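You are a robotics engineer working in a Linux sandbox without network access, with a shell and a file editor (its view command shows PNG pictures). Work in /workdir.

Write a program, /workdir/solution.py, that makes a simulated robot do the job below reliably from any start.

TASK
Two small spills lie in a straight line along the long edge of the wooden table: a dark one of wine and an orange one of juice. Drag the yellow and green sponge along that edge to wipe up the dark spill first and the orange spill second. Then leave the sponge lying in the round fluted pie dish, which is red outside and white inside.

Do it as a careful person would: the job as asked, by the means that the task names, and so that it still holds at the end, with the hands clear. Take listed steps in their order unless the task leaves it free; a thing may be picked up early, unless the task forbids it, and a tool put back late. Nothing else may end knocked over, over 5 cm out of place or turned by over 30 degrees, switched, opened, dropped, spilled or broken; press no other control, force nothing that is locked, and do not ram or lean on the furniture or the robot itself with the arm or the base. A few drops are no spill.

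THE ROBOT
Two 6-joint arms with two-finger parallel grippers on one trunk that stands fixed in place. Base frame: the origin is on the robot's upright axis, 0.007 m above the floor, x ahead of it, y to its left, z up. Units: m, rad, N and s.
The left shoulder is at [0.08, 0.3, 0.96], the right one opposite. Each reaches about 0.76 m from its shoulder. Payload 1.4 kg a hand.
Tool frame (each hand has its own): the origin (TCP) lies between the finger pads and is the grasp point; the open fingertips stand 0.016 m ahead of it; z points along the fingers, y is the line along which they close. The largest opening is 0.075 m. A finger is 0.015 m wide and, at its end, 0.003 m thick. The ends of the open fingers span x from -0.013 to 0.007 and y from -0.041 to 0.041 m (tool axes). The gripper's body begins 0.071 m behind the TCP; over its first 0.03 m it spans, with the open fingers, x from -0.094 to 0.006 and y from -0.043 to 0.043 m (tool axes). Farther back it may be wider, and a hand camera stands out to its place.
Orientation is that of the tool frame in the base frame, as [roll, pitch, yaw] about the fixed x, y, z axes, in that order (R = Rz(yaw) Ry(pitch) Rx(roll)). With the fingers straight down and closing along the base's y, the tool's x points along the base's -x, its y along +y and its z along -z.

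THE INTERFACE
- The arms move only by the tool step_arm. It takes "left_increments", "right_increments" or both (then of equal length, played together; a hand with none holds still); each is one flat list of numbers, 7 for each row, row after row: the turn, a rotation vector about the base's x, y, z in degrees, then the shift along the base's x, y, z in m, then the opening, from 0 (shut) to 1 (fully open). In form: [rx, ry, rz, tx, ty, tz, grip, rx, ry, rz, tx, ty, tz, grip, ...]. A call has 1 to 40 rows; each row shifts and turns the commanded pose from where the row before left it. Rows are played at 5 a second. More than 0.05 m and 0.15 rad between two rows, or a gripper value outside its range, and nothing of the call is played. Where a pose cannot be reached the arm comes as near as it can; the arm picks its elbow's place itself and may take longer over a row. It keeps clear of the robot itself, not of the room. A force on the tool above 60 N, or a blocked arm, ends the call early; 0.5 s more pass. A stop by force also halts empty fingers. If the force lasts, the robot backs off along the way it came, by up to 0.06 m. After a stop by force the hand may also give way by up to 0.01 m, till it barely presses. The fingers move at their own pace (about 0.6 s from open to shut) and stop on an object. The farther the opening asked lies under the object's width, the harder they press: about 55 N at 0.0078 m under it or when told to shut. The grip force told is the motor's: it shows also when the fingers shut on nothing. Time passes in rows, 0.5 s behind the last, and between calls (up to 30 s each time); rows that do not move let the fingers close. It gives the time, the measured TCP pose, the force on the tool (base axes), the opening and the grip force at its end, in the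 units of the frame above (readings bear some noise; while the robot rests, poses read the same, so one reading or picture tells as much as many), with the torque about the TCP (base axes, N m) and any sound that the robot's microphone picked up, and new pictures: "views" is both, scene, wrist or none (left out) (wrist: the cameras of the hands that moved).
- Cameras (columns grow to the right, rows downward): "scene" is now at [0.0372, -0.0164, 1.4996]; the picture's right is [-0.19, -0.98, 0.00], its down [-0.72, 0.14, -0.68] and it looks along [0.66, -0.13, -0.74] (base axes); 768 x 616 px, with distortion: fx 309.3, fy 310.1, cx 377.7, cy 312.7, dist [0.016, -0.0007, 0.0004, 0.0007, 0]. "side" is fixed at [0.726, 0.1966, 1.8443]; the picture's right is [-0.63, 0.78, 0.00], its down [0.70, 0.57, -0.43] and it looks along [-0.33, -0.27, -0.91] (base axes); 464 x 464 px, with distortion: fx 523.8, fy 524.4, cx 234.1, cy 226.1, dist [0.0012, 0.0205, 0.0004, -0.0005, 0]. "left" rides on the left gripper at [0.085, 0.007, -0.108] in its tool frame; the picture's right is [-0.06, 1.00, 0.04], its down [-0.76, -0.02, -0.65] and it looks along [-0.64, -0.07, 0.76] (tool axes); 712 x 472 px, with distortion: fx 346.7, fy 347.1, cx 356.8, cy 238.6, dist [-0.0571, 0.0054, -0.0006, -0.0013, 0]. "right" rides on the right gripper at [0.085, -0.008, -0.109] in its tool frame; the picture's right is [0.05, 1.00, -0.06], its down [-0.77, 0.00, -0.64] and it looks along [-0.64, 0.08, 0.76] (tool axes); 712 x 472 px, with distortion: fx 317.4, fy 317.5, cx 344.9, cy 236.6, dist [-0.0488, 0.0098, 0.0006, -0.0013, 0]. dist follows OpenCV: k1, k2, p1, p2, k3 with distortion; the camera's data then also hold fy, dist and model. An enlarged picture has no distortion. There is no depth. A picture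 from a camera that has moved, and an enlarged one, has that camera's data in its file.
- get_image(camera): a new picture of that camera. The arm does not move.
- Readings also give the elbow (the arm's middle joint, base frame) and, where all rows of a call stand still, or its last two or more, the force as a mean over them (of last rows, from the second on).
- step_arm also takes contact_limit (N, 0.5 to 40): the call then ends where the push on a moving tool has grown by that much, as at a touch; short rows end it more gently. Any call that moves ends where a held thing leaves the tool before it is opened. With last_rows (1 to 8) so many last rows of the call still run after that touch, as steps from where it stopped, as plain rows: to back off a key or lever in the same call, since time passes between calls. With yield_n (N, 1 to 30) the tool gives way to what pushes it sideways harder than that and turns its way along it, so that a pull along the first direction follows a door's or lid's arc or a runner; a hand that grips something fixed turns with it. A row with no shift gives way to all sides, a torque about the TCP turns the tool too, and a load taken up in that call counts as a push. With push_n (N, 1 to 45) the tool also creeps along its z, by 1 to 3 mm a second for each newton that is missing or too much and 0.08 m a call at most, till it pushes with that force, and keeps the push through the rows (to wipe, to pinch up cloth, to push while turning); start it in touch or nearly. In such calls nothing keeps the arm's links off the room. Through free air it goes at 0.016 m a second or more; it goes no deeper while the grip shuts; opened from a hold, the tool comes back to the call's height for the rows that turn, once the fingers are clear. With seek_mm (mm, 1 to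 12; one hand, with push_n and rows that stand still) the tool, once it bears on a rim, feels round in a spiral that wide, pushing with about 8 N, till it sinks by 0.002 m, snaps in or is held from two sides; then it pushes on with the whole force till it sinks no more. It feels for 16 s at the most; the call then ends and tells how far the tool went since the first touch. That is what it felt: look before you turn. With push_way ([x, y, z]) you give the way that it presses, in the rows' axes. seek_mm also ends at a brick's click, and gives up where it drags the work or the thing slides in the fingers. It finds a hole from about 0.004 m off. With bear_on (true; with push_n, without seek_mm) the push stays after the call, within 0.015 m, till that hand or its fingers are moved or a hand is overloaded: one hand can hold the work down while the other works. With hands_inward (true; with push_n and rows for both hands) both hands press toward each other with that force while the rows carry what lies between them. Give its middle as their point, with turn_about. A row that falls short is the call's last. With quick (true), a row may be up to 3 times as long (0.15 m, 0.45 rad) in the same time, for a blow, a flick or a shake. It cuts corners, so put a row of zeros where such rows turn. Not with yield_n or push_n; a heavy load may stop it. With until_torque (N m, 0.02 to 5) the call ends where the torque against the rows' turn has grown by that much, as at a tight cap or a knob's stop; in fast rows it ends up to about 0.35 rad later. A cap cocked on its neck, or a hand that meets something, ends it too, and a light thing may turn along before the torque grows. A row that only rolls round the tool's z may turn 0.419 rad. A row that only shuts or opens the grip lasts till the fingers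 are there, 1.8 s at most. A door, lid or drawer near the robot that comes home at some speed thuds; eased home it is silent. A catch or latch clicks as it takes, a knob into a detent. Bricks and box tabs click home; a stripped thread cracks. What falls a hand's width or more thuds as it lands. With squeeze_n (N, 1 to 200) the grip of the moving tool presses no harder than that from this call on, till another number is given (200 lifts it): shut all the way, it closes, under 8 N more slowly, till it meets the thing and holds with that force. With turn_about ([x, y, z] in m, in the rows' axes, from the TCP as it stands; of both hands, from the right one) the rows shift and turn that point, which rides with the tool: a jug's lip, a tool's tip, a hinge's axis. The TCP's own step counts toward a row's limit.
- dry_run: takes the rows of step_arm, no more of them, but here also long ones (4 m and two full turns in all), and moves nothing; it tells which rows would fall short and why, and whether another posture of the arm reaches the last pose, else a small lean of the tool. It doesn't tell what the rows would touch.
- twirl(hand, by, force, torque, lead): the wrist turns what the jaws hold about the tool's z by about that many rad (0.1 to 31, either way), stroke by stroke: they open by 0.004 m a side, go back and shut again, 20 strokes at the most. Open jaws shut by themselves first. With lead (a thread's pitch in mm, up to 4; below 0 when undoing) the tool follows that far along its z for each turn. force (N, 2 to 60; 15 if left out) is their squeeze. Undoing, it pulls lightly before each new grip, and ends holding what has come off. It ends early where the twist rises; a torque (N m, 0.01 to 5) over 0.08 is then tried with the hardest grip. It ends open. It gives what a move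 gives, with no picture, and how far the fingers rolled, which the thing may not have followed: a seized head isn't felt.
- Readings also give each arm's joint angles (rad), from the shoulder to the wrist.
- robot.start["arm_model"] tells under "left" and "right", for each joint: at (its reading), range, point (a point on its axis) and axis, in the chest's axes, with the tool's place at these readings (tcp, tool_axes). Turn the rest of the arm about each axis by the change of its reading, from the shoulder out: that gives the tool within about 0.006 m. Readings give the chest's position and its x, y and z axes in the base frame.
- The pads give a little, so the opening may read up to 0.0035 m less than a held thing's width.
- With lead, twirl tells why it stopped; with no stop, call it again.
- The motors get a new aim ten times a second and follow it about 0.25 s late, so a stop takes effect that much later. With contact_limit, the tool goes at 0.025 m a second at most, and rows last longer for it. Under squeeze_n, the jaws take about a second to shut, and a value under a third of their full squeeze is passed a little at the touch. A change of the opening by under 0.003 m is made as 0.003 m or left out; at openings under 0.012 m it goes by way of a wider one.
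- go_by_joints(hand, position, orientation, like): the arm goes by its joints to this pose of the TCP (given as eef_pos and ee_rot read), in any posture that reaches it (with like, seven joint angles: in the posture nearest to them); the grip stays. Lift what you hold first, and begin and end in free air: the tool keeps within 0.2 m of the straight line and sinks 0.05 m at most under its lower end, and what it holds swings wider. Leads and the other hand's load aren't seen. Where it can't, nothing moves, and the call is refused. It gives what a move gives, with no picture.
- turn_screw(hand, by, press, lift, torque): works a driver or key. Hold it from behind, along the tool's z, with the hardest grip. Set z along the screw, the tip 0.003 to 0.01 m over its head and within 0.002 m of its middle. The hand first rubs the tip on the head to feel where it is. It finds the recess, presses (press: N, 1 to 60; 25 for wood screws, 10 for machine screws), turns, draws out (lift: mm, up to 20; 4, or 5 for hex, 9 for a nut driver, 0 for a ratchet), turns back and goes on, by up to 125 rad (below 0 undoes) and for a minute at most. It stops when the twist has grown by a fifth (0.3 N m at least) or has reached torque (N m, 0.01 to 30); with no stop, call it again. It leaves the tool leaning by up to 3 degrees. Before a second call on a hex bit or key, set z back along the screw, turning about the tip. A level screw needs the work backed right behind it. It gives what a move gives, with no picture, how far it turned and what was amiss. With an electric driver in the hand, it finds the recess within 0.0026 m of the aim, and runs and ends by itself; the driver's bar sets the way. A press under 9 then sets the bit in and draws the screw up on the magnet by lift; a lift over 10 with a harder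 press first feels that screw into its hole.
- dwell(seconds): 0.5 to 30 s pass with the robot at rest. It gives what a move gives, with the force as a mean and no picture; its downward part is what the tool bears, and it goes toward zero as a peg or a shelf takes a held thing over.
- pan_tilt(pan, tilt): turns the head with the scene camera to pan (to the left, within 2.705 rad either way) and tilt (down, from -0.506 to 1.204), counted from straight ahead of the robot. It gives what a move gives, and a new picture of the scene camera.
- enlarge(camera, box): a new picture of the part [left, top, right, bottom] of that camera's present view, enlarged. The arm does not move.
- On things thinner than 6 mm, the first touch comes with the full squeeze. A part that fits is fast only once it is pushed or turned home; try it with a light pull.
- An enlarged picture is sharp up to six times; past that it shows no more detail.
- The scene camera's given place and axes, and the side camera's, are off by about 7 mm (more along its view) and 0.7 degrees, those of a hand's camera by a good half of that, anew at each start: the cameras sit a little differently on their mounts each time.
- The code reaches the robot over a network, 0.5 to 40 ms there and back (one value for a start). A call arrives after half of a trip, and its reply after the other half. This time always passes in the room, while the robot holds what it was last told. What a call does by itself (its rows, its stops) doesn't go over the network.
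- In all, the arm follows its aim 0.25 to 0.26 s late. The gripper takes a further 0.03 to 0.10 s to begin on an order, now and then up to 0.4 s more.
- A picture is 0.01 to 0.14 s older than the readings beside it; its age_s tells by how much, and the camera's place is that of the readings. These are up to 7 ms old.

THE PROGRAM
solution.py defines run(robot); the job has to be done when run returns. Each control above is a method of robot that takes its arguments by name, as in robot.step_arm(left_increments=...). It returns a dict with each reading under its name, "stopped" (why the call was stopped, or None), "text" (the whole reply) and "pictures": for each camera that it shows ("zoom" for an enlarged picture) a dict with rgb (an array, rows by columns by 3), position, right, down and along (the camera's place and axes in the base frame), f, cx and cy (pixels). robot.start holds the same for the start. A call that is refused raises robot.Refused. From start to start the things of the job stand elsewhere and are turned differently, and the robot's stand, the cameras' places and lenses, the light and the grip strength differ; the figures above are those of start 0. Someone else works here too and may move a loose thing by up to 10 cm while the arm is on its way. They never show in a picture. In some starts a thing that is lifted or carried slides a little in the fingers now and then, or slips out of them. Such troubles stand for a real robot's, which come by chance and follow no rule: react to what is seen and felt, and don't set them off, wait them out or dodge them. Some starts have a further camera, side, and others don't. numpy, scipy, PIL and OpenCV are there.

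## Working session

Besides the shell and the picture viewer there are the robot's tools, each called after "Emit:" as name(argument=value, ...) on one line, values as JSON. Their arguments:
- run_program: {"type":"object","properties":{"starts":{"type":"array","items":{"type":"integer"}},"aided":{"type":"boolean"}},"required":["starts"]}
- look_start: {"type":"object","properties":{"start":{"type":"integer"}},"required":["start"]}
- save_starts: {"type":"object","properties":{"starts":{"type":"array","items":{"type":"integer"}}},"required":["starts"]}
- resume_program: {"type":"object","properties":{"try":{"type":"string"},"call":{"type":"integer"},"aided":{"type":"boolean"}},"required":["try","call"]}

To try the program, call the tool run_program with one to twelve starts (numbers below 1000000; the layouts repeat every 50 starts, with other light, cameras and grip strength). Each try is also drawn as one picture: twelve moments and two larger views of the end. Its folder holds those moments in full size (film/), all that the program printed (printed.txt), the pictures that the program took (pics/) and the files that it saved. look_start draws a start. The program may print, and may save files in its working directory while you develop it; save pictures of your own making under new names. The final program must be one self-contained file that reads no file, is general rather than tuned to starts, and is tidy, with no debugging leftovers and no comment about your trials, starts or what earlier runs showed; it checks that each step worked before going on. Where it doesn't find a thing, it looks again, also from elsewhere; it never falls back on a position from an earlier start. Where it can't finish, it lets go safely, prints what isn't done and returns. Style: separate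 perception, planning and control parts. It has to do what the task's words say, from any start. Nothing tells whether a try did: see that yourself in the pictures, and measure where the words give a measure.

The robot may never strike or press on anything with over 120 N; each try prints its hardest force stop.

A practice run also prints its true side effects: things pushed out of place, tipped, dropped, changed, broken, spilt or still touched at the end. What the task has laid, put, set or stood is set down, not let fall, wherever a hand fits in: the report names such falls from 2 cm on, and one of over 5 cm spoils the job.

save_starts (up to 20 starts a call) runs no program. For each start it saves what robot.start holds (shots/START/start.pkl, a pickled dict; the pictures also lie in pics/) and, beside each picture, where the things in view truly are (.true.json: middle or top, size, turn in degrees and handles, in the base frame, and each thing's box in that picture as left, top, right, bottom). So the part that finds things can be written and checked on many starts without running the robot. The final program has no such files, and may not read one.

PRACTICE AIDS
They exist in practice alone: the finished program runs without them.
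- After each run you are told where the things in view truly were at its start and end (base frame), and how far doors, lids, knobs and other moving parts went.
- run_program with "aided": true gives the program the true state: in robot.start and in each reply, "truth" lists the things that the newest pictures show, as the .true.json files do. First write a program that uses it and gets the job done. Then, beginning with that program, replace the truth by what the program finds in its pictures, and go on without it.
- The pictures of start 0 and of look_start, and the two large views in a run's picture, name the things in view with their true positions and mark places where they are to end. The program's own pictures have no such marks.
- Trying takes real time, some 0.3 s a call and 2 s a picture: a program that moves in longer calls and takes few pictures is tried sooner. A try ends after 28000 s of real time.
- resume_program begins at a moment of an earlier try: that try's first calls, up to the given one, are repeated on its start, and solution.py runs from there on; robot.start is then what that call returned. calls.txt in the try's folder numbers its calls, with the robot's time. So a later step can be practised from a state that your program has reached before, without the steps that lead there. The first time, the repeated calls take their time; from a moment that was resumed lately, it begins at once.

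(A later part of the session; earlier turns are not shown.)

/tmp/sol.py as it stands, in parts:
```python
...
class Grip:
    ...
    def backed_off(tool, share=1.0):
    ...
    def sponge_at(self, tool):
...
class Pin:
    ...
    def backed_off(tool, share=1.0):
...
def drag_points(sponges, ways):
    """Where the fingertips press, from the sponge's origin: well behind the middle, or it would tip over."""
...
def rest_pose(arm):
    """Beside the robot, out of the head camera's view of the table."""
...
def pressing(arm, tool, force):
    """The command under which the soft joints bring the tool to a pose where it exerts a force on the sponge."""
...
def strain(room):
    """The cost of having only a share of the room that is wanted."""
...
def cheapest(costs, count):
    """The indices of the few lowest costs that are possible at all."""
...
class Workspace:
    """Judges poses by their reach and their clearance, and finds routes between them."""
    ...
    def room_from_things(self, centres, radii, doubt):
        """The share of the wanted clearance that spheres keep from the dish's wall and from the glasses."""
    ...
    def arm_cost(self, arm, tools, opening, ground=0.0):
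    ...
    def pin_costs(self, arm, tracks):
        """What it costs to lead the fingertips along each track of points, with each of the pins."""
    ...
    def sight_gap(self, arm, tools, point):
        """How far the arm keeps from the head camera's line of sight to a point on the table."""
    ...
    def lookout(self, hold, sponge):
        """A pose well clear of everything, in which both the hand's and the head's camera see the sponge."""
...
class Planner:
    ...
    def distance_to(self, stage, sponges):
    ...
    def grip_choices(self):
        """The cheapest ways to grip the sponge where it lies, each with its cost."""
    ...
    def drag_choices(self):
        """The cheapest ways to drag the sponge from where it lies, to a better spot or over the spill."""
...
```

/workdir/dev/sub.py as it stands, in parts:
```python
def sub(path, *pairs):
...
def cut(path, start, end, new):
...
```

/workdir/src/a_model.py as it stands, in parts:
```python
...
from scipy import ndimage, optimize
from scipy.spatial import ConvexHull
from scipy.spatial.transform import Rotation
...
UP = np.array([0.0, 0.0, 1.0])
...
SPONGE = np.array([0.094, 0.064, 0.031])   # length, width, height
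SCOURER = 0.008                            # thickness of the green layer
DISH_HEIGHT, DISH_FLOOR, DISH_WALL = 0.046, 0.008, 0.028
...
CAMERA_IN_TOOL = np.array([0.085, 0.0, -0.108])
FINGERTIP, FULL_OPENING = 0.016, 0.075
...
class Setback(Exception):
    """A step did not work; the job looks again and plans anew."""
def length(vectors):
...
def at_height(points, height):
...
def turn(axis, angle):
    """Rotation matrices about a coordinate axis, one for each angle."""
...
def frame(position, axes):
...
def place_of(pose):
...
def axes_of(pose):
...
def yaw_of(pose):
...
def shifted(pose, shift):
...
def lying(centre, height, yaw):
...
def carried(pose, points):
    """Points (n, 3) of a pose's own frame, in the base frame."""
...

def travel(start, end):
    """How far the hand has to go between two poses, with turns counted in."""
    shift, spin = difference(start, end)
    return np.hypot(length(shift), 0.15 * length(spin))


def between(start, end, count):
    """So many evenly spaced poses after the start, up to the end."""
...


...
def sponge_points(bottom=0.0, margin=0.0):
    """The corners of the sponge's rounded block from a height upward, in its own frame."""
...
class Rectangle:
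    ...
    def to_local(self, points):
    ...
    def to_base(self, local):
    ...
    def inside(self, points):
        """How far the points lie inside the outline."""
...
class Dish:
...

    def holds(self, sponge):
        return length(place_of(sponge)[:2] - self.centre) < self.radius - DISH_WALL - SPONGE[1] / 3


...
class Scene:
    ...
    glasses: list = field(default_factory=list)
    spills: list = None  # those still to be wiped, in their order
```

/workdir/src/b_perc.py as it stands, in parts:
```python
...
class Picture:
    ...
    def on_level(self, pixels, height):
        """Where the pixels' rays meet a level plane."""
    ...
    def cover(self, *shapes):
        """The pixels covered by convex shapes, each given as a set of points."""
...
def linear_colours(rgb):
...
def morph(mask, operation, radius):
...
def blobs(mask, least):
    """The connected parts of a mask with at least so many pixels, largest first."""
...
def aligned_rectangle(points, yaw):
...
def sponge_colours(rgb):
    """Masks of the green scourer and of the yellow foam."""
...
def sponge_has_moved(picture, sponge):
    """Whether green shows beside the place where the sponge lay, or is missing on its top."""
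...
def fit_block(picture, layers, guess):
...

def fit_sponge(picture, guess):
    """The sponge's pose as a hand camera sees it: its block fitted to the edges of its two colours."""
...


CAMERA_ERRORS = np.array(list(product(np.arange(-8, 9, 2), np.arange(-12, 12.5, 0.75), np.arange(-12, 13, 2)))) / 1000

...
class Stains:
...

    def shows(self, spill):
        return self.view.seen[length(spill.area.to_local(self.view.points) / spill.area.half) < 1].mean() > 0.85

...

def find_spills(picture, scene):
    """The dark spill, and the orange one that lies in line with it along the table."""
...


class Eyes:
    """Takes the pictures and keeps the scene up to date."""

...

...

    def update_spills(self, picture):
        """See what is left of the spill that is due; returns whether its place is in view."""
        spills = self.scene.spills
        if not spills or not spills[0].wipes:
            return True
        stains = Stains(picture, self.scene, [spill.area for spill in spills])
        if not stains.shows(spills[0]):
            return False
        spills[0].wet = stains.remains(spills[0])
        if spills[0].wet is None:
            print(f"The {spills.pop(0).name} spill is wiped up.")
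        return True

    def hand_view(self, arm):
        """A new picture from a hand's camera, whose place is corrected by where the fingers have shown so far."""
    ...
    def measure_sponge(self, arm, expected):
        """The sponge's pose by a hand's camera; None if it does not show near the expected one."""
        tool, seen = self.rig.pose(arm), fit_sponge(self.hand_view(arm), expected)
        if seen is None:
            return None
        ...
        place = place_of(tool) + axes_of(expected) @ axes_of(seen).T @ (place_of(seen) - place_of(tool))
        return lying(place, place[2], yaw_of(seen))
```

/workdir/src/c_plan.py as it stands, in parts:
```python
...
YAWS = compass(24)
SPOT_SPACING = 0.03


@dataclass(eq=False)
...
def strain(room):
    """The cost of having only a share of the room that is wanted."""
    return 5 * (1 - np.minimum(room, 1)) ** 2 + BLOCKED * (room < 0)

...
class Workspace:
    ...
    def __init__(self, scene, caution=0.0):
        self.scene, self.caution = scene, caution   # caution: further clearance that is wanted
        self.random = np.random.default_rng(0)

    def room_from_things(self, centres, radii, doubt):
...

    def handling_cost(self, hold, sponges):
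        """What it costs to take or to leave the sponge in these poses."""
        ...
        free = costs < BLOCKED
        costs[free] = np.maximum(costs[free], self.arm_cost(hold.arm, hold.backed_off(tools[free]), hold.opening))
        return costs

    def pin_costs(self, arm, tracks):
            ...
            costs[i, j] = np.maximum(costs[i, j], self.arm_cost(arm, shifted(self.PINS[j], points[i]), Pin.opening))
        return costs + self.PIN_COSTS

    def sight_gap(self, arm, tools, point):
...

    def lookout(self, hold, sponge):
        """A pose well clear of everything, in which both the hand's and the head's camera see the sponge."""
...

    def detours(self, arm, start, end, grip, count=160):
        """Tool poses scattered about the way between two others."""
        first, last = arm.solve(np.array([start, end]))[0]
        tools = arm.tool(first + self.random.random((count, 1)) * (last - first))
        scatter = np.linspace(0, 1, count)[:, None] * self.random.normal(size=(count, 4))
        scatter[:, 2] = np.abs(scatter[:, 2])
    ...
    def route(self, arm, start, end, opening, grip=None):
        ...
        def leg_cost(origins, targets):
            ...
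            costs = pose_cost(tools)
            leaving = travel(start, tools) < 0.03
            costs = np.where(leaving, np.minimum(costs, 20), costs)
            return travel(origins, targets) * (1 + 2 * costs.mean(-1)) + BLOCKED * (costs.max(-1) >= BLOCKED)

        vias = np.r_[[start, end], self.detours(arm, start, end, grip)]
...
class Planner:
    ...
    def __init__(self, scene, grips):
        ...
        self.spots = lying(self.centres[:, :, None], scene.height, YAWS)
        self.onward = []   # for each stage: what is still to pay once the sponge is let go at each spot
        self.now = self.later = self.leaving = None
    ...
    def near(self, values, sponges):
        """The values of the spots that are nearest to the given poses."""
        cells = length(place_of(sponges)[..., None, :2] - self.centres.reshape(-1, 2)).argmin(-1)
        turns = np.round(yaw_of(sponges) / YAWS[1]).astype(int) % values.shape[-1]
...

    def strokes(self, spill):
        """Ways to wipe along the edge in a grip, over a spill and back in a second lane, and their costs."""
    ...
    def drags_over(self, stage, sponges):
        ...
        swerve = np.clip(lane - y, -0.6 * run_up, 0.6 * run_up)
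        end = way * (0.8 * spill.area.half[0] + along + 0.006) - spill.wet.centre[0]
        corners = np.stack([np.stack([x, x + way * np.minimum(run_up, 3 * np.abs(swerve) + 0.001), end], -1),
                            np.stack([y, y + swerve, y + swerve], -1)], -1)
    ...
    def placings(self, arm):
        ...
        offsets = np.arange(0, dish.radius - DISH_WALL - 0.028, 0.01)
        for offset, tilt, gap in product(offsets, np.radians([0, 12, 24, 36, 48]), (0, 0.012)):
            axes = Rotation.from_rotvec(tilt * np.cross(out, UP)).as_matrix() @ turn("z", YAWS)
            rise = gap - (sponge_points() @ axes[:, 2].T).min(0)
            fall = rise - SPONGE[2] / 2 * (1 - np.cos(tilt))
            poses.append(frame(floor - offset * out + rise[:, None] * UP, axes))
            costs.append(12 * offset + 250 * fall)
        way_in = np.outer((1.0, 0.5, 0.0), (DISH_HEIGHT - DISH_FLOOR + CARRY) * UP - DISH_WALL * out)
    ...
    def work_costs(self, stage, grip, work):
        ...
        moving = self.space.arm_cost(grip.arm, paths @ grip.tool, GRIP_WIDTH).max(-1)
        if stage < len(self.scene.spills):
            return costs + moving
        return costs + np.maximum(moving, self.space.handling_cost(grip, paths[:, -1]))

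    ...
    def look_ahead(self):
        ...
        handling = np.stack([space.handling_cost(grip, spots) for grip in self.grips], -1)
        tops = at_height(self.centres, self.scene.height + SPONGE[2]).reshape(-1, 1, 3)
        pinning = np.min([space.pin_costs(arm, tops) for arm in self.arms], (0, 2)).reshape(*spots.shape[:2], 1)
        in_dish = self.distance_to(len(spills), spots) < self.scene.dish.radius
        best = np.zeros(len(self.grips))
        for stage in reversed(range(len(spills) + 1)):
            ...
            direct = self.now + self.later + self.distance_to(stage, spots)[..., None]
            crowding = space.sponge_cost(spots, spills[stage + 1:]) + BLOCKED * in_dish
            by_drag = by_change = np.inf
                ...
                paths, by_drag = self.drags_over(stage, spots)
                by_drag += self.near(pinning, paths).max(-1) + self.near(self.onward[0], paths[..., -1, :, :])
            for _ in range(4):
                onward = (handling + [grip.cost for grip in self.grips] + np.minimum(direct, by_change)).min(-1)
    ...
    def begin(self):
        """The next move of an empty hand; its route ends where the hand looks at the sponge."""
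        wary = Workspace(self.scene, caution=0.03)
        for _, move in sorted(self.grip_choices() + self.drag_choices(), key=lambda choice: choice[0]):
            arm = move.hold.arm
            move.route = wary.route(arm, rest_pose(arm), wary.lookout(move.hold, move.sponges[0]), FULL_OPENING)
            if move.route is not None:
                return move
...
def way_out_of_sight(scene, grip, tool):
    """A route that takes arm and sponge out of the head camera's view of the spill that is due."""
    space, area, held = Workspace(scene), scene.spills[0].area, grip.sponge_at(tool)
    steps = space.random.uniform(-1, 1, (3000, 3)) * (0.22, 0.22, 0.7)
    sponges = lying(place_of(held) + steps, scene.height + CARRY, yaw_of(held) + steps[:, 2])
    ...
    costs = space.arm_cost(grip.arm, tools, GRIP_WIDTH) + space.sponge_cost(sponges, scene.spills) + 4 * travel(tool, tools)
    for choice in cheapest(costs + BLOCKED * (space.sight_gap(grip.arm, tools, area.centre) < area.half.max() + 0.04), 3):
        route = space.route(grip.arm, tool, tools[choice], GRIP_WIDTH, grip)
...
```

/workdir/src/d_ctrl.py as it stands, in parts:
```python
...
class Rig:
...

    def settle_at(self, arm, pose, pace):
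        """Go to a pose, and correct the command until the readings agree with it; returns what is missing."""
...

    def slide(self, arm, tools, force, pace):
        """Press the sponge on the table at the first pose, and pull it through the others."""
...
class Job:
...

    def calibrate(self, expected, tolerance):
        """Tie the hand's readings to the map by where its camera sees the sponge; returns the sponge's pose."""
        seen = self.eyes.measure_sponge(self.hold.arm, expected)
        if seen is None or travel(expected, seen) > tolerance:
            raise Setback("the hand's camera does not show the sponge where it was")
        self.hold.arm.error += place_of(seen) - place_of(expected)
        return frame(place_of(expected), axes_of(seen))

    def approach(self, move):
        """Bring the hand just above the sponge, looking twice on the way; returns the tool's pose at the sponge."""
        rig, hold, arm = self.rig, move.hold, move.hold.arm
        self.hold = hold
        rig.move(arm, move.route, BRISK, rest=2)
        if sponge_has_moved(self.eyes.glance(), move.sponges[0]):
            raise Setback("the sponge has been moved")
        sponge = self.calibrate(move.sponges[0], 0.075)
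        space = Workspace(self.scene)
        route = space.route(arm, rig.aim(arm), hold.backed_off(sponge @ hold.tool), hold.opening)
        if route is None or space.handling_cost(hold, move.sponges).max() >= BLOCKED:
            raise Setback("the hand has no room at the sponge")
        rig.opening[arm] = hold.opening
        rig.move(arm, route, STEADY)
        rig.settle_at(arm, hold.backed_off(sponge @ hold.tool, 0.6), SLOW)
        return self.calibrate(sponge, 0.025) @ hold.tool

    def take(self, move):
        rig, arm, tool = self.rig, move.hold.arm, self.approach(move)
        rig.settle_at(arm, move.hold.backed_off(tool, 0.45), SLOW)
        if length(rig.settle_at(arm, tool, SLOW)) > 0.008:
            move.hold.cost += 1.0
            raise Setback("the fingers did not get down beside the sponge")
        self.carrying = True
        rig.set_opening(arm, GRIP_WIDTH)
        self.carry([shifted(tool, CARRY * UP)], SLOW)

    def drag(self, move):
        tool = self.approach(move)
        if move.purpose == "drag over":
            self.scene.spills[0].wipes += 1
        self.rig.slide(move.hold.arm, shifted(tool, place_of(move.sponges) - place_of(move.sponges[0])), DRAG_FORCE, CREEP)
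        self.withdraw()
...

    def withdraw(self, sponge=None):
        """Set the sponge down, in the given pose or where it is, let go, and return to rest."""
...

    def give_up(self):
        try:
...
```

View /workdir/m.png

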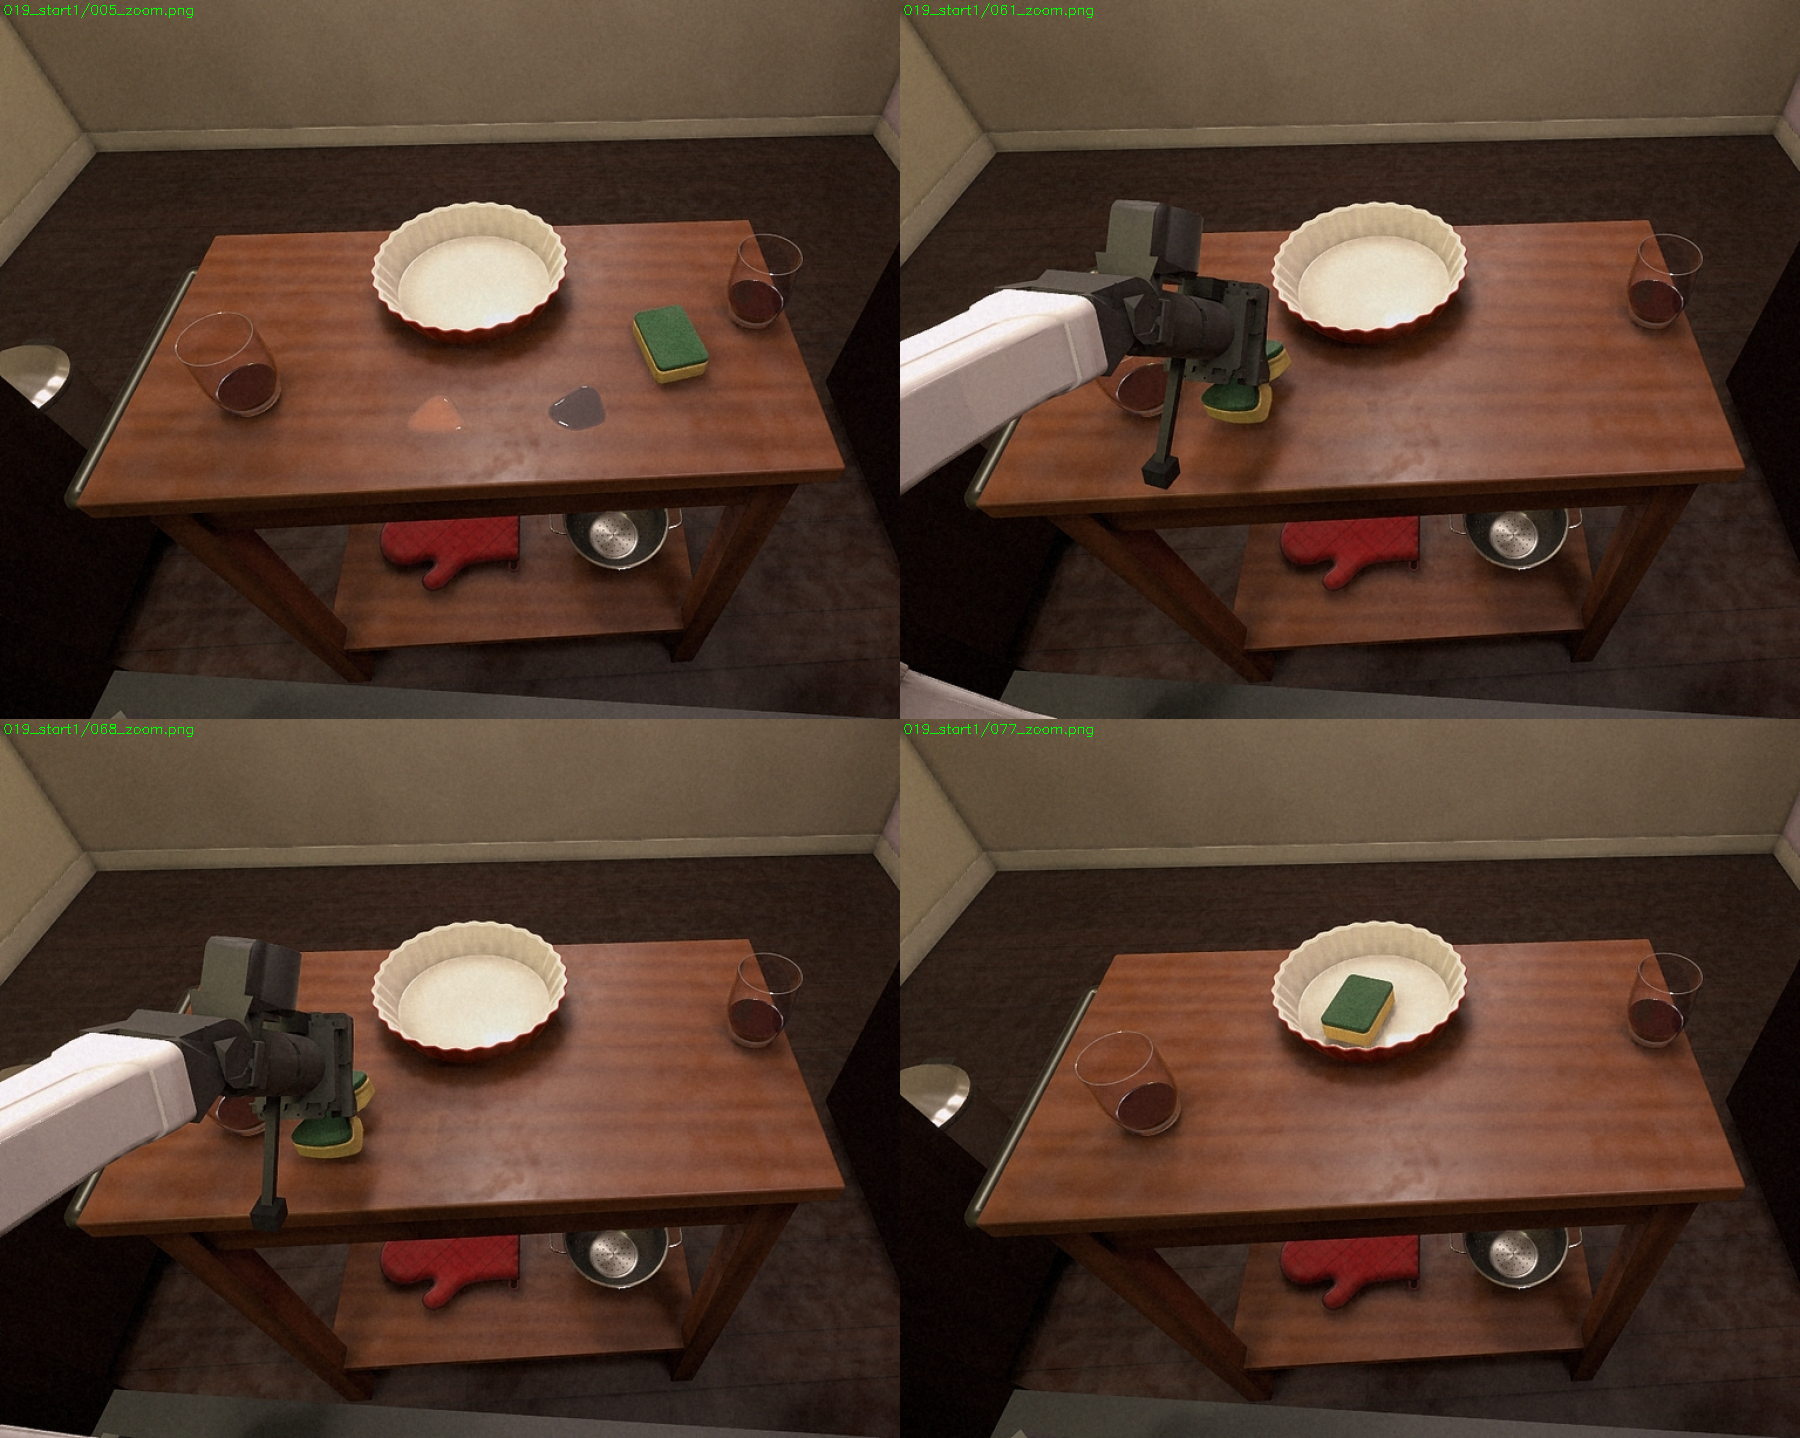

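```bash
cd /workdir/dev && python - <<'E'
from sub import *
cut('a','def travel(start','def between','''def travel(start, end):
    """How far the hand has to go between two poses, with turns counted in."""
    return length(length((end - start)[..., :3, :] * (0.11, 0.11, 0.11, 1.0)))


''')
sub('a','''    spills: list = None  # those still to be wiped, in their order
''','''    spills: list = None  # those still to be wiped, in their order
    tried: list = field(default_factory=list)   # tool poses at which the sponge was approached in this stage
''')
# ---- perception
cut('b','def fit_sponge','CAMERA_ERRORS =','''def fit_sponge(picture, guesses):
    """The sponge's pose as a hand camera sees it: its block fitted to the edges of its two colours."""
    red, green, blue = np.log(np.array(linear_colours(picture.rgb)) + np.float32(0.003))
    layers = ((green - red, sponge_points(SPONGE[2] - SCOURER)), (2 * green - red - blue, sponge_points()))
    support, pose = max((fit_block(picture, layers, guess) for guess in guesses), key=lambda fit: fit[0])
    return pose if support >= 40 else None


def guess_sponge(picture, expected):
    """The expected pose, moved to the middle of the green that shows near it."""
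    near = picture.cover(carried(expected, sponge_points(margin=0.06))) > picture.hidden
    patches, foot = blobs(sponge_colours(picture.rgb)[0] & near, 400), place_of(expected)[2]
    if not patches:
        return expected
    centre = picture.on_level(np.argwhere(np.any(patches, 0)).mean(0)[::-1], foot + SPONGE[2] - SCOURER / 2)[0]
    return lying(centre, foot, yaw_of(expected))


''')
cut('b','    def shows(self','def find_spills','''    def unseen(self, spill):
        """The mask of where a spill may still be, out of view; a small part of it does not count."""
        was_wet = length((spill.area.to_local(self.view.points) - spill.wet.centre) / (spill.wet.half + 0.002)) < 1
        hidden = was_wet & ~self.view.seen
        return hidden & (hidden.sum() * self.view.step ** 2 > 0.4 * spill.area.half.prod())

    def remains(self, spill):
        """The rectangle round what may be left of a spill, in the frame of its area; None if it is gone."""
        contrast = length(spill.colour)
        wet = self.view.seen & (spill.area.inside(self.view.points) > -0.012)
        wet &= length(self.colour - spill.colour) < 0.6 * contrast + 1.0
        wet &= self.colour @ spill.colour / contrast > max(0.55 * contrast, 3.5)
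        if spill.name == "wine":
            wet &= self.grey
        patches = blobs(morph(wet, cv2.MORPH_OPEN, 1) | self.unseen(spill), 10)
        if not patches:
            return None
        return aligned_rectangle(spill.area.to_local(self.view.points[np.any(patches, 0)]), 0.0)


''')
cut('b','    def update_spills','    def hand_view','''    def update_spills(self, picture):
        """See what is left of the spill that is due; returns whether its place is in view."""
        spills = self.scene.spills
        if not spills or not spills[0].wipes:
            return True
        stains = Stains(picture, self.scene, [spill.area for spill in spills])
        in_view, spills[0].wet = not stains.unseen(spills[0]).any(), stains.remains(spills[0])
        if spills[0].wet is None or spills[0].wipes == MOST_WIPES:
            spill = spills.pop(0)
            print(f"Not done: a trace of {spill.name} will not come off." if spill.wet else f"The {spill.name} is wiped up.")
            self.scene.tried.clear()
        return in_view

''')
sub('b','''class Eyes:
''','''MOST_WIPES = 5


class Eyes:
''',
'''        tool, seen = self.rig.pose(arm), fit_sponge(self.hand_view(arm), expected)
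''','''        tool, picture = self.rig.pose(arm), self.hand_view(arm)
        seen = fit_sponge(picture, (expected, guess_sponge(picture, expected)))
''','''        return lying(place, place[2], yaw_of(seen))
''','''        return lying(place, place[2], yaw_of(seen))

    def sponge_clings(self, arm, left, held):
        """Whether the sponge has risen from where it was left, towards where the hand would now hold it."""
        seen = fit_sponge(self.hand_view(arm), (left, *between(left, held, 4)))
        return seen is not None and place_of(seen)[2] > place_of(left)[2] + 0.018
''')
# ---- planning
sub('c','''SPOT_SPACING = 0.03
''','''SPOT_SPACING = 0.03
RANDOM = np.random.default_rng(0)
''',
'''    return 5 * (1 - np.minimum(room, 1)) ** 2 + BLOCKED * (room < 0)''',
'''    share = np.clip(room, 0, 1)
    return 3 * (1 - share) ** 2 / (share + 0.2) + BLOCKED * (room < 0)''',
'''        self.random = np.random.default_rng(0)
''','',
'''    def handling_cost(self, hold, sponges):''','''    def repetition(self, tools):
        """What has been tried before, and has not finished the stage, costs more each time."""
        return sum(1.5 * np.exp(-(travel(tried, tools) / 0.05) ** 2) for tried in self.scene.tried)

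    def handling_cost(self, hold, sponges):''',
'''hold.backed_off(tools[free]), hold.opening))
        return costs
''','''hold.backed_off(tools[free]), hold.opening))
        return costs + self.repetition(tools)
''',
'''        return costs + self.PIN_COSTS
''','''        return costs + self.PIN_COSTS + self.repetition(shifted(self.PINS, tracks[:, :1]))
''',
'''first + self.random.random(''','''first + RANDOM.random(''',
'''* self.random.normal(size''','''* RANDOM.normal(size''',
'''steps = space.random.uniform''','''steps = RANDOM.uniform''',
'''            leaving = travel(start, tools) < 0.03
            costs = np.where(leaving, np.minimum(costs, 20), costs)
            return travel(origins, targets) * (1 + 2 * costs.mean(-1)) + BLOCKED * (costs.max(-1) >= BLOCKED)
''','''            costs = np.where(travel(start, tools) < 0.03, np.minimum(costs, 30), costs)
            under_way = np.minimum(travel(start, tools), travel(tools, end)) > 0.03
            return (travel(origins, targets) * (1 + 3 * costs.mean(-1)) + 0.2 * (costs * under_way).max(-1)
                    + BLOCKED * (costs.max(-1) >= BLOCKED))
''',
'''space, area, held = Workspace(scene), scene''','''space, area, held = Workspace(scene, caution=0.02), scene''',
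'''    for choice in cheapest(costs + BLOCKED * (space.sight_gap(grip.arm, tools, area.centre) < area.half.max() + 0.04), 3):''',
'''    costs += strain((space.sight_gap(grip.arm, tools, area.centre) - area.half.max() - 0.035) / 0.03)
    for choice in cheapest(costs + BLOCKED * scene.dish.covers(sponges), 3):''',
'''        in_dish = self.distance_to(len(spills), spots) < self.scene.dish.radius
''','',
'''BLOCKED * in_dish''','''BLOCKED * self.scene.dish.covers(spots)''',
'''        end = way * (0.8 * spill.area.half[0] + along + 0.006) - spill.wet.centre[0]
''','''        end = way * (spill.wet.half[0] + along + 0.012)
''',
'''        tops = at_height(self.centres, self.scene.height + SPONGE[2]).reshape(-1, 1, 3)
        pinning = np.min([space.pin_costs(arm, tops) for arm in self.arms], (0, 2)).reshape(*spots.shape[:2], 1)
''','''        pinning = self.pinning(self.centres[:, :, None, None])
''',
'''                by_drag += self.near(pinning, paths).max(-1) + self.near(self.onward[0], paths[..., -1, :, :])
''','''                touches = drag_points(spots, place_of(paths[..., -1, :, :]) - place_of(spots))[..., None, :]
                by_drag += self.pinning(place_of(paths) + touches) + self.near(self.onward[0], paths[..., -1, :, :])
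''',
'''        self.onward = []   #''','''        lines = [spill.area.to_base(spill.wet.centre + np.outer(np.arange(-0.14, 0.14, 0.012), (1, 0))) for spill in scene.spills]
        self.sites = np.concatenate([self.centres.reshape(-1, 2), *lines])
        tops = lying(self.sites, scene.height + SPONGE[2], 0.0)
        tracks = place_of(np.stack([tops, Pin.backed_off(tops)], 1))
        self.site_costs = np.hstack([self.space.pin_costs(arm, tracks) for arm in self.arms]).astype(np.float32)
        self.onward = []   #''',
'''    def strokes(self, spill):''','''    def pinning(self, tracks):
        """Roughly what it costs to lead the fingertips along tracks of points, with the best arm and pin."""
        return self.site_costs[KDTree(self.sites).query(tracks[..., :2])[1]].max(-2).min(-1)

    def strokes(self, spill):''',
'''        cells = length(place_of(sponges)[..., None, :2] - self.centres.reshape(-1, 2)).argmin(-1)''',
'''        cells = KDTree(self.centres.reshape(-1, 2)).query(place_of(sponges)[..., :2])[1]''',
'''np.radians([0, 12, 24, 36, 48]), (0, 0.012)):
            axes = Rotation.from_rotvec(tilt * np.cross(out, UP)).as_matrix() @ turn("z", YAWS)
''','''np.radians([-16, -8, 0, 12, 24, 36, 48]), (0, 0.012)):
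            axes = turn("z", YAWS) @ turn("y", -tilt)
''','''12 * offset + 250 * fall''','''12 * offset + (fall / 0.01) ** 2''',
'''        if stage < len(self.scene.spills):
            return costs + moving
''','''        if stage < len(self.scene.spills):
            return costs + moving
''')
sub('a','from scipy.spatial import ConvexHull','from scipy.spatial import ConvexHull, KDTree',
'''    def holds(self, sponge):''','''    def covers(self, sponges):
        return length(place_of(sponges)[..., :2] - self.centre) < self.radius

    def holds(self, sponge):''')
cut('c','    def lookout','    def detours','''    def lookout(self, hold, sponge, count=1500):
        """A pose well clear of everything, in which both the hand's and the head's camera see the sponge."""
        spins = RANDOM.normal(size=(count, 3)) * RANDOM.uniform(0, 0.5, (count, 1))
        axes = Rotation.from_rotvec(spins).as_matrix() @ axes_of(sponge @ hold.tool)
        sights, distances = RANDOM.uniform((-0.6, -0.3, 1), (-0.3, 0.3, 1), (count, 3)), RANDOM.uniform(0.18, 0.32, count)
        sights = np.einsum("nij,nj->ni", axes, sights * (distances / length(sights))[:, None])
        tools = frame(place_of(sponge) - sights - axes @ CAMERA_IN_TOOL, axes)
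        line_of_sight = place_of(sponge) - sights[:, None] * np.linspace(0.3, 0.9, 8)[:, None]
        blocking = np.maximum(1 - self.room_from_things(line_of_sight, 0.01, 0.0), 0)
        hiding = np.maximum(1 - self.sight_gap(hold.arm, tools, place_of(sponge)) / 0.04, 0)
        costs = self.arm_cost(hold.arm, tools, FULL_OPENING, SPONGE[2]) + blocking + hiding + 4 * distances + 0.5 * length(spins)
        return tools[costs.argmin()]

''')
cut('c','        wary = Workspace(self.scene, caution=0.03)','            move.route =','''        for _, move in sorted(self.grip_choices() + self.drag_choices(), key=lambda choice: choice[0]):
            arm = move.hold.arm
            wary = Workspace(self.scene, caution=0.015 if arm.calibrated else 0.03)
''')
# ---- control
cut('d','    def settle_at','    def slide','''    def settle_at(self, arm, pose):
        """Go to a pose nearby, correcting the command until the readings agree with it, most closely along
        the line on which the fingers close; returns whether they do."""
        for attempt in range(7):
            error = place_of(pose) - place_of(self.pose(arm))
            if attempt and length(error @ axes_of(pose) / (0.004, 0.0015, 0.004)) < 1:
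                break
            step = np.clip(0.7 * error, -0.005, 0.005) if attempt else error
            lead = place_of(self.aim(arm)) + step - place_of(pose)
            self.move(arm, [shifted(pose, np.clip(lead, -0.015, 0.015))], CREEP, rest=1)
        return length(place_of(pose) - place_of(self.pose(arm))) < 0.007

''')
cut('d','    def calibrate','    def drag(','''    def calibrate(self, expected, tolerance):
        """Tie the hand's readings to the map by where its camera sees the sponge; returns the tool's pose there."""
        seen = self.eyes.measure_sponge(self.hold.arm, expected)
        if seen is None or length(place_of(seen) - place_of(expected)) > tolerance or seen[:, 0] @ expected[:, 0] < 0.975:
            raise Setback("the hand's camera does not show the sponge where it was")
        self.hold.arm.error += place_of(seen) - place_of(expected)
        return frame(place_of(expected), axes_of(seen)) @ self.hold.tool

    def approach(self, move):
        """Bring the hand just above the sponge, looking on the way; returns the tool's pose at the sponge."""
        rig, hold, arm, sponge = self.rig, move.hold, move.hold.arm, move.sponges[0]
        self.hold = hold
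        self.scene.tried.append(sponge @ hold.tool)
        rig.move(arm, move.route, BRISK, rest=2)
        if sponge_has_moved(self.eyes.glance(), sponge):
            raise Setback("the sponge has been moved")
        tool = sponge @ hold.tool if arm.calibrated else self.calibrate(sponge, 0.07)
        space = Workspace(self.scene)
        route = space.route(arm, rig.aim(arm), hold.backed_off(tool), hold.opening)
        if route is None or space.handling_cost(hold, move.sponges).max() >= BLOCKED:
            raise Setback("the hand has no room at the sponge")
        rig.opening[arm], arm.calibrated = hold.opening, False
        rig.move(arm, route, STEADY, rest=1)
        rig.settle_at(arm, hold.backed_off(tool, 0.65))
        tool, arm.calibrated = self.calibrate(sponge, 0.022), True
        return tool

    def take(self, move):
        """A finger that came down on the sponge's edge would flip it, so the last bit is done in small steps."""
        rig, hold, tool = self.rig, move.hold, self.approach(move)
        rig.settle_at(hold.arm, hold.backed_off(tool, 0.45))
        tool = self.calibrate(move.sponges[0], 0.01)
        for share in (0.36, 0.2, 0.0):
            if not rig.settle_at(hold.arm, hold.backed_off(tool, share)):
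                raise Setback("the fingers did not get down beside the sponge")
        self.carrying = True
        rig.set_opening(hold.arm, GRIP_WIDTH)
        self.carry([shifted(tool, CARRY * UP)], SLOW)

''')
cut('d','    def withdraw','    def give_up','''    def let_go(self):
        """Open the fingers and back off; foam that clings to a fingertip is set down once more."""
        rig, grip, arm = self.rig, self.hold, self.hold.arm
        rig.set_opening(arm, FULL_OPENING)
        down, pressed = rig.pose(arm), rig.aim(arm)
        for aside in (0.0, 0.006, -0.006, 0.012, -0.012):
            if aside:
                rig.move(arm, [shifted(pressed, aside * axes_of(down)[:, 1])], SLOW, rest=2)
            rig.move(arm, [down, grip.backed_off(down, 1.15)], SLOW, rest=1)
            if not self.eyes.sponge_clings(arm, grip.sponge_at(down), grip.sponge_at(rig.pose(arm))):
                return

    def withdraw(self, sponge=None):
        """Set the sponge down, in the given pose or where it is, let go, and return to rest."""
        rig, hold, scene = self.rig, self.hold, self.scene
        if hold is None:
            return
        arm, carrying, self.carrying = hold.arm, self.carrying, False
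        if carrying and rig.grips(arm):
            if sponge is None:
                held = hold.sponge_at(rig.pose(arm))
                sponge = lying(place_of(held), scene.height + DISH_FLOOR * scene.dish.holds(held), yaw_of(held))
            rig.move(arm, [pressing(arm, sponge @ hold.tool, -SET_FORCE * UP)], SLOW, rest=1)
        if rig.opening[arm] == GRIP_WIDTH:
            self.let_go()
        elif place_of(rig.pose(arm))[2] < scene.height + SPONGE[2] + CARRY:
            rig.move(arm, [shifted(rig.pose(arm), 0.005 * UP), hold.backed_off(rig.pose(arm), 1.2)], SLOW)
        route = Workspace(scene, caution=0.015).route(arm, rig.aim(arm), rest_pose(arm), rig.opening[arm])
        if route is None:
            raise Setback("the hand has no free way back")
        rig.move(arm, route, BRISK)
        rig.confirm_command(arm)
        rig.opening[arm], self.hold = FULL_OPENING, None

''')
E
cat > all.sh <<'E'
export OMP_NUM_THREADS=1 OPENBLAS_NUM_THREADS=1
echo "$@" | tr ' ' '\n' | xargs -P 2 -n 2 python p1.py | sort -n
E
time bash all.sh 0 1 4 6 12 17 24 30 31 56 57 58 74 80 81 18
```

```text
Traceback (most recent call last):
  File "/workdir/dev/p1.py", line 3, in <module>
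    t=truth(d); J=Job(FakeRobot(d)); t0=time.time(); J.eyes.survey(); sc=J.scene
                  ~~~^^^^^^^^^^^^^^
  File "/tmp/sol.py", line 1306, in __init__
    self.eyes = Eyes(self.rig)
                ~~~~^^^^^^^^^^
  File "/tmp/sol.py", line 662, in __init__
    self.hand_view(arm)
    ~~~~~~~~~~~~~~^^^^^
  File "/tmp/sol.py", line 748, in hand_view
    picture = Picture(self.rig.robot.get_image(camera=arm.name)["pictures"][arm.name], -arm.error)
                      ~~~~~~~~~~~~~~~~~~~~~~~~~~~~~~~~~~~~~~~~~~~~~~~~~~~~~^^^^^^^^^^
Traceback (most recent call last):
KeyError: 'left'
  File "/workdir/dev/p1.py", line 3, in <module>
    t=truth(d); J=Job(FakeRobot(d)); t0=time.time(); J.eyes.survey(); sc=J.scene
                  ~~~^^^^^^^^^^^^^^
  File "/tmp/sol.py", line 1306, in __init__
    self.eyes = Eyes(self.rig)
                ~~~~^^^^^^^^^^
  File "/tmp/sol.py", line 662, in __init__
    self.hand_view(arm)
    ~~~~~~~~~~~~~~^^^^^
  File "/tmp/sol.py", line 748, in hand_view
    picture = Picture(self.rig.robot.get_image(camera=arm.name)["pictures"][arm.name], -arm.error)
                      ~~~~~~~~~~~~~~~~~~~~~~~~~~~~~~~~~~~~~~~~~~~~~~~~~~~~~^^^^^^^^^^
KeyError: 'left'
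Traceback (most recent call last):
  File "/workdir/dev/p1.py", line 3, in <module>
    t=truth(d); J=Job(FakeRobot(d)); t0=time.time(); J.eyes.survey(); sc=J.scene
                  ~~~^^^^^^^^^^^^^^
  File "/tmp/sol.py", line 1306, in __init__
    self.eyes = Eyes(self.rig)
                ~~~~^^^^^^^^^^
  File "/tmp/sol.py", line 662, in __init__
    self.hand_view(arm)
    ~~~~~~~~~~~~~~^^^^^
  File "/tmp/sol.py", line 748, in hand_view
    picture = Picture(self.rig.robot.get_image(camera=arm.name)["pictures"][arm.name], -arm.error)
                      ~~~~~~~~~~~~~~~~~~~~~~~~~~~~~~~~~~~~~~~~~~~~~~~~~~~~~^^^^^^^^^^
KeyError: 'left'
Traceback (most recent call last):
  File "/workdir/dev/p1.py", line 3, in <module>
    t=truth(d); J=Job(FakeRobot(d)); t0=time.time(); J.eyes.survey(); sc=J.scene
                  ~~~^^^^^^^^^^^^^^
  File "/tmp/sol.py", line 1306, in __init__
    self.eyes = Eyes(self.rig)
                ~~~~^^^^^^^^^^
  File "/tmp/sol.py", line 662, in __init__
    self.hand_view(arm)
    ~~~~~~~~~~~~~~^^^^^
  File "/tmp/sol.py", line 748, in hand_view
    picture = Picture(self.rig.robot.get_image(camera=arm.name)["pictures"][arm.name], -arm.error)
                      ~~~~~~~~~~~~~~~~~~~~~~~~~~~~~~~~~~~~~~~~~~~~~~~~~~~~~^^^^^^^^^^
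KeyError: 'left'
Traceback (most recent call last):
  File "/workdir/dev/p1.py", line 3, in <module>
    t=truth(d); J=Job(FakeRobot(d)); t0=time.time(); J.eyes.survey(); sc=J.scene
                  ~~~^^^^^^^^^^^^^^
  File "/tmp/sol.py", line 1306, in __init__
    self.eyes = Eyes(self.rig)
                ~~~~^^^^^^^^^^
  File "/tmp/sol.py", line 662, in __init__
    self.hand_view(arm)
    ~~~~~~~~~~~~~~^^^^^
  File "/tmp/sol.py", line 748, in hand_view
    picture = Picture(self.rig.robot.get_image(camera=arm.name)["pictures"][arm.name], -arm.error)
                      ~~~~~~~~~~~~~~~~~~~~~~~~~~~~~~~~~~~~~~~~~~~~~~~~~~~~~^^^^^^^^^^
KeyError: 'left'
Traceback (most recent call last):
  File "/workdir/dev/p1.py", line 3, in <module>
    t=truth(d); J=Job(FakeRobot(d)); t0=time.time(); J.eyes.survey(); sc=J.scene
                  ~~~^^^^^^^^^^^^^^
  File "/tmp/sol.py", line 1306, in __init__
    self.eyes = Eyes(self.rig)
                ~~~~^^^^^^^^^^
  File "/tmp/sol.py", line 662, in __init__
    self.hand_view(arm)
    ~~~~~~~~~~~~~~^^^^^
  File "/tmp/sol.py", line 748, in hand_view
    picture = Picture(self.rig.robot.get_image(camera=arm.name)["pictures"][arm.name], -arm.error)
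                      ~~~~~~~~~~~~~~~~~~~~~~~~~~~~~~~~~~~~~~~~~~~~~~~~~~~~~^^^^^^^^^^
KeyError: 'left'
Traceback (most recent call last):
  File "/workdir/dev/p1.py", line 3, in <module>
    t=truth(d); J=Job(FakeRobot(d)); t0=time.time(); J.eyes.survey(); sc=J.scene
                  ~~~^^^^^^^^^^^^^^
  File "/tmp/sol.py", line 1306, in __init__
    self.eyes = Eyes(self.rig)
                ~~~~^^^^^^^^^^
  File "/tmp/sol.py", line 662, in __init__
    self.hand_view(arm)
    ~~~~~~~~~~~~~~^^^^^
  File "/tmp/sol.py", line 748, in hand_view
    picture = Picture(self.rig.robot.get_image(camera=arm.name)["pictures"][arm.name], -arm.error)
                      ~~~~~~~~~~~~~~~~~~~~~~~~~~~~~~~~~~~~~~~~~~~~~~~~~~~~~^^^^^^^^^^
KeyError: 'left'
Traceback (most recent call last):
  File "/workdir/dev/p1.py", line 3, in <module>
    t=truth(d); J=Job(FakeRobot(d)); t0=time.time(); J.eyes.survey(); sc=J.scene
                  ~~~^^^^^^^^^^^^^^
  File "/tmp/sol.py", line 1306, in __init__
    self.eyes = Eyes(self.rig)
                ~~~~^^^^^^^^^^
  File "/tmp/sol.py", line 662, in __init__
    self.hand_view(arm)
    ~~~~~~~~~~~~~~^^^^^
  File "/tmp/sol.py", line 748, in hand_view
    picture = Picture(self.rig.robot.get_image(camera=arm.name)["pictures"][arm.name], -arm.error)
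                      ~~~~~~~~~~~~~~~~~~~~~~~~~~~~~~~~~~~~~~~~~~~~~~~~~~~~~^^^^^^^^^^
KeyError: 'left'

real	0m1.589s
user	0m2.549s
sys	0m0.354s
```

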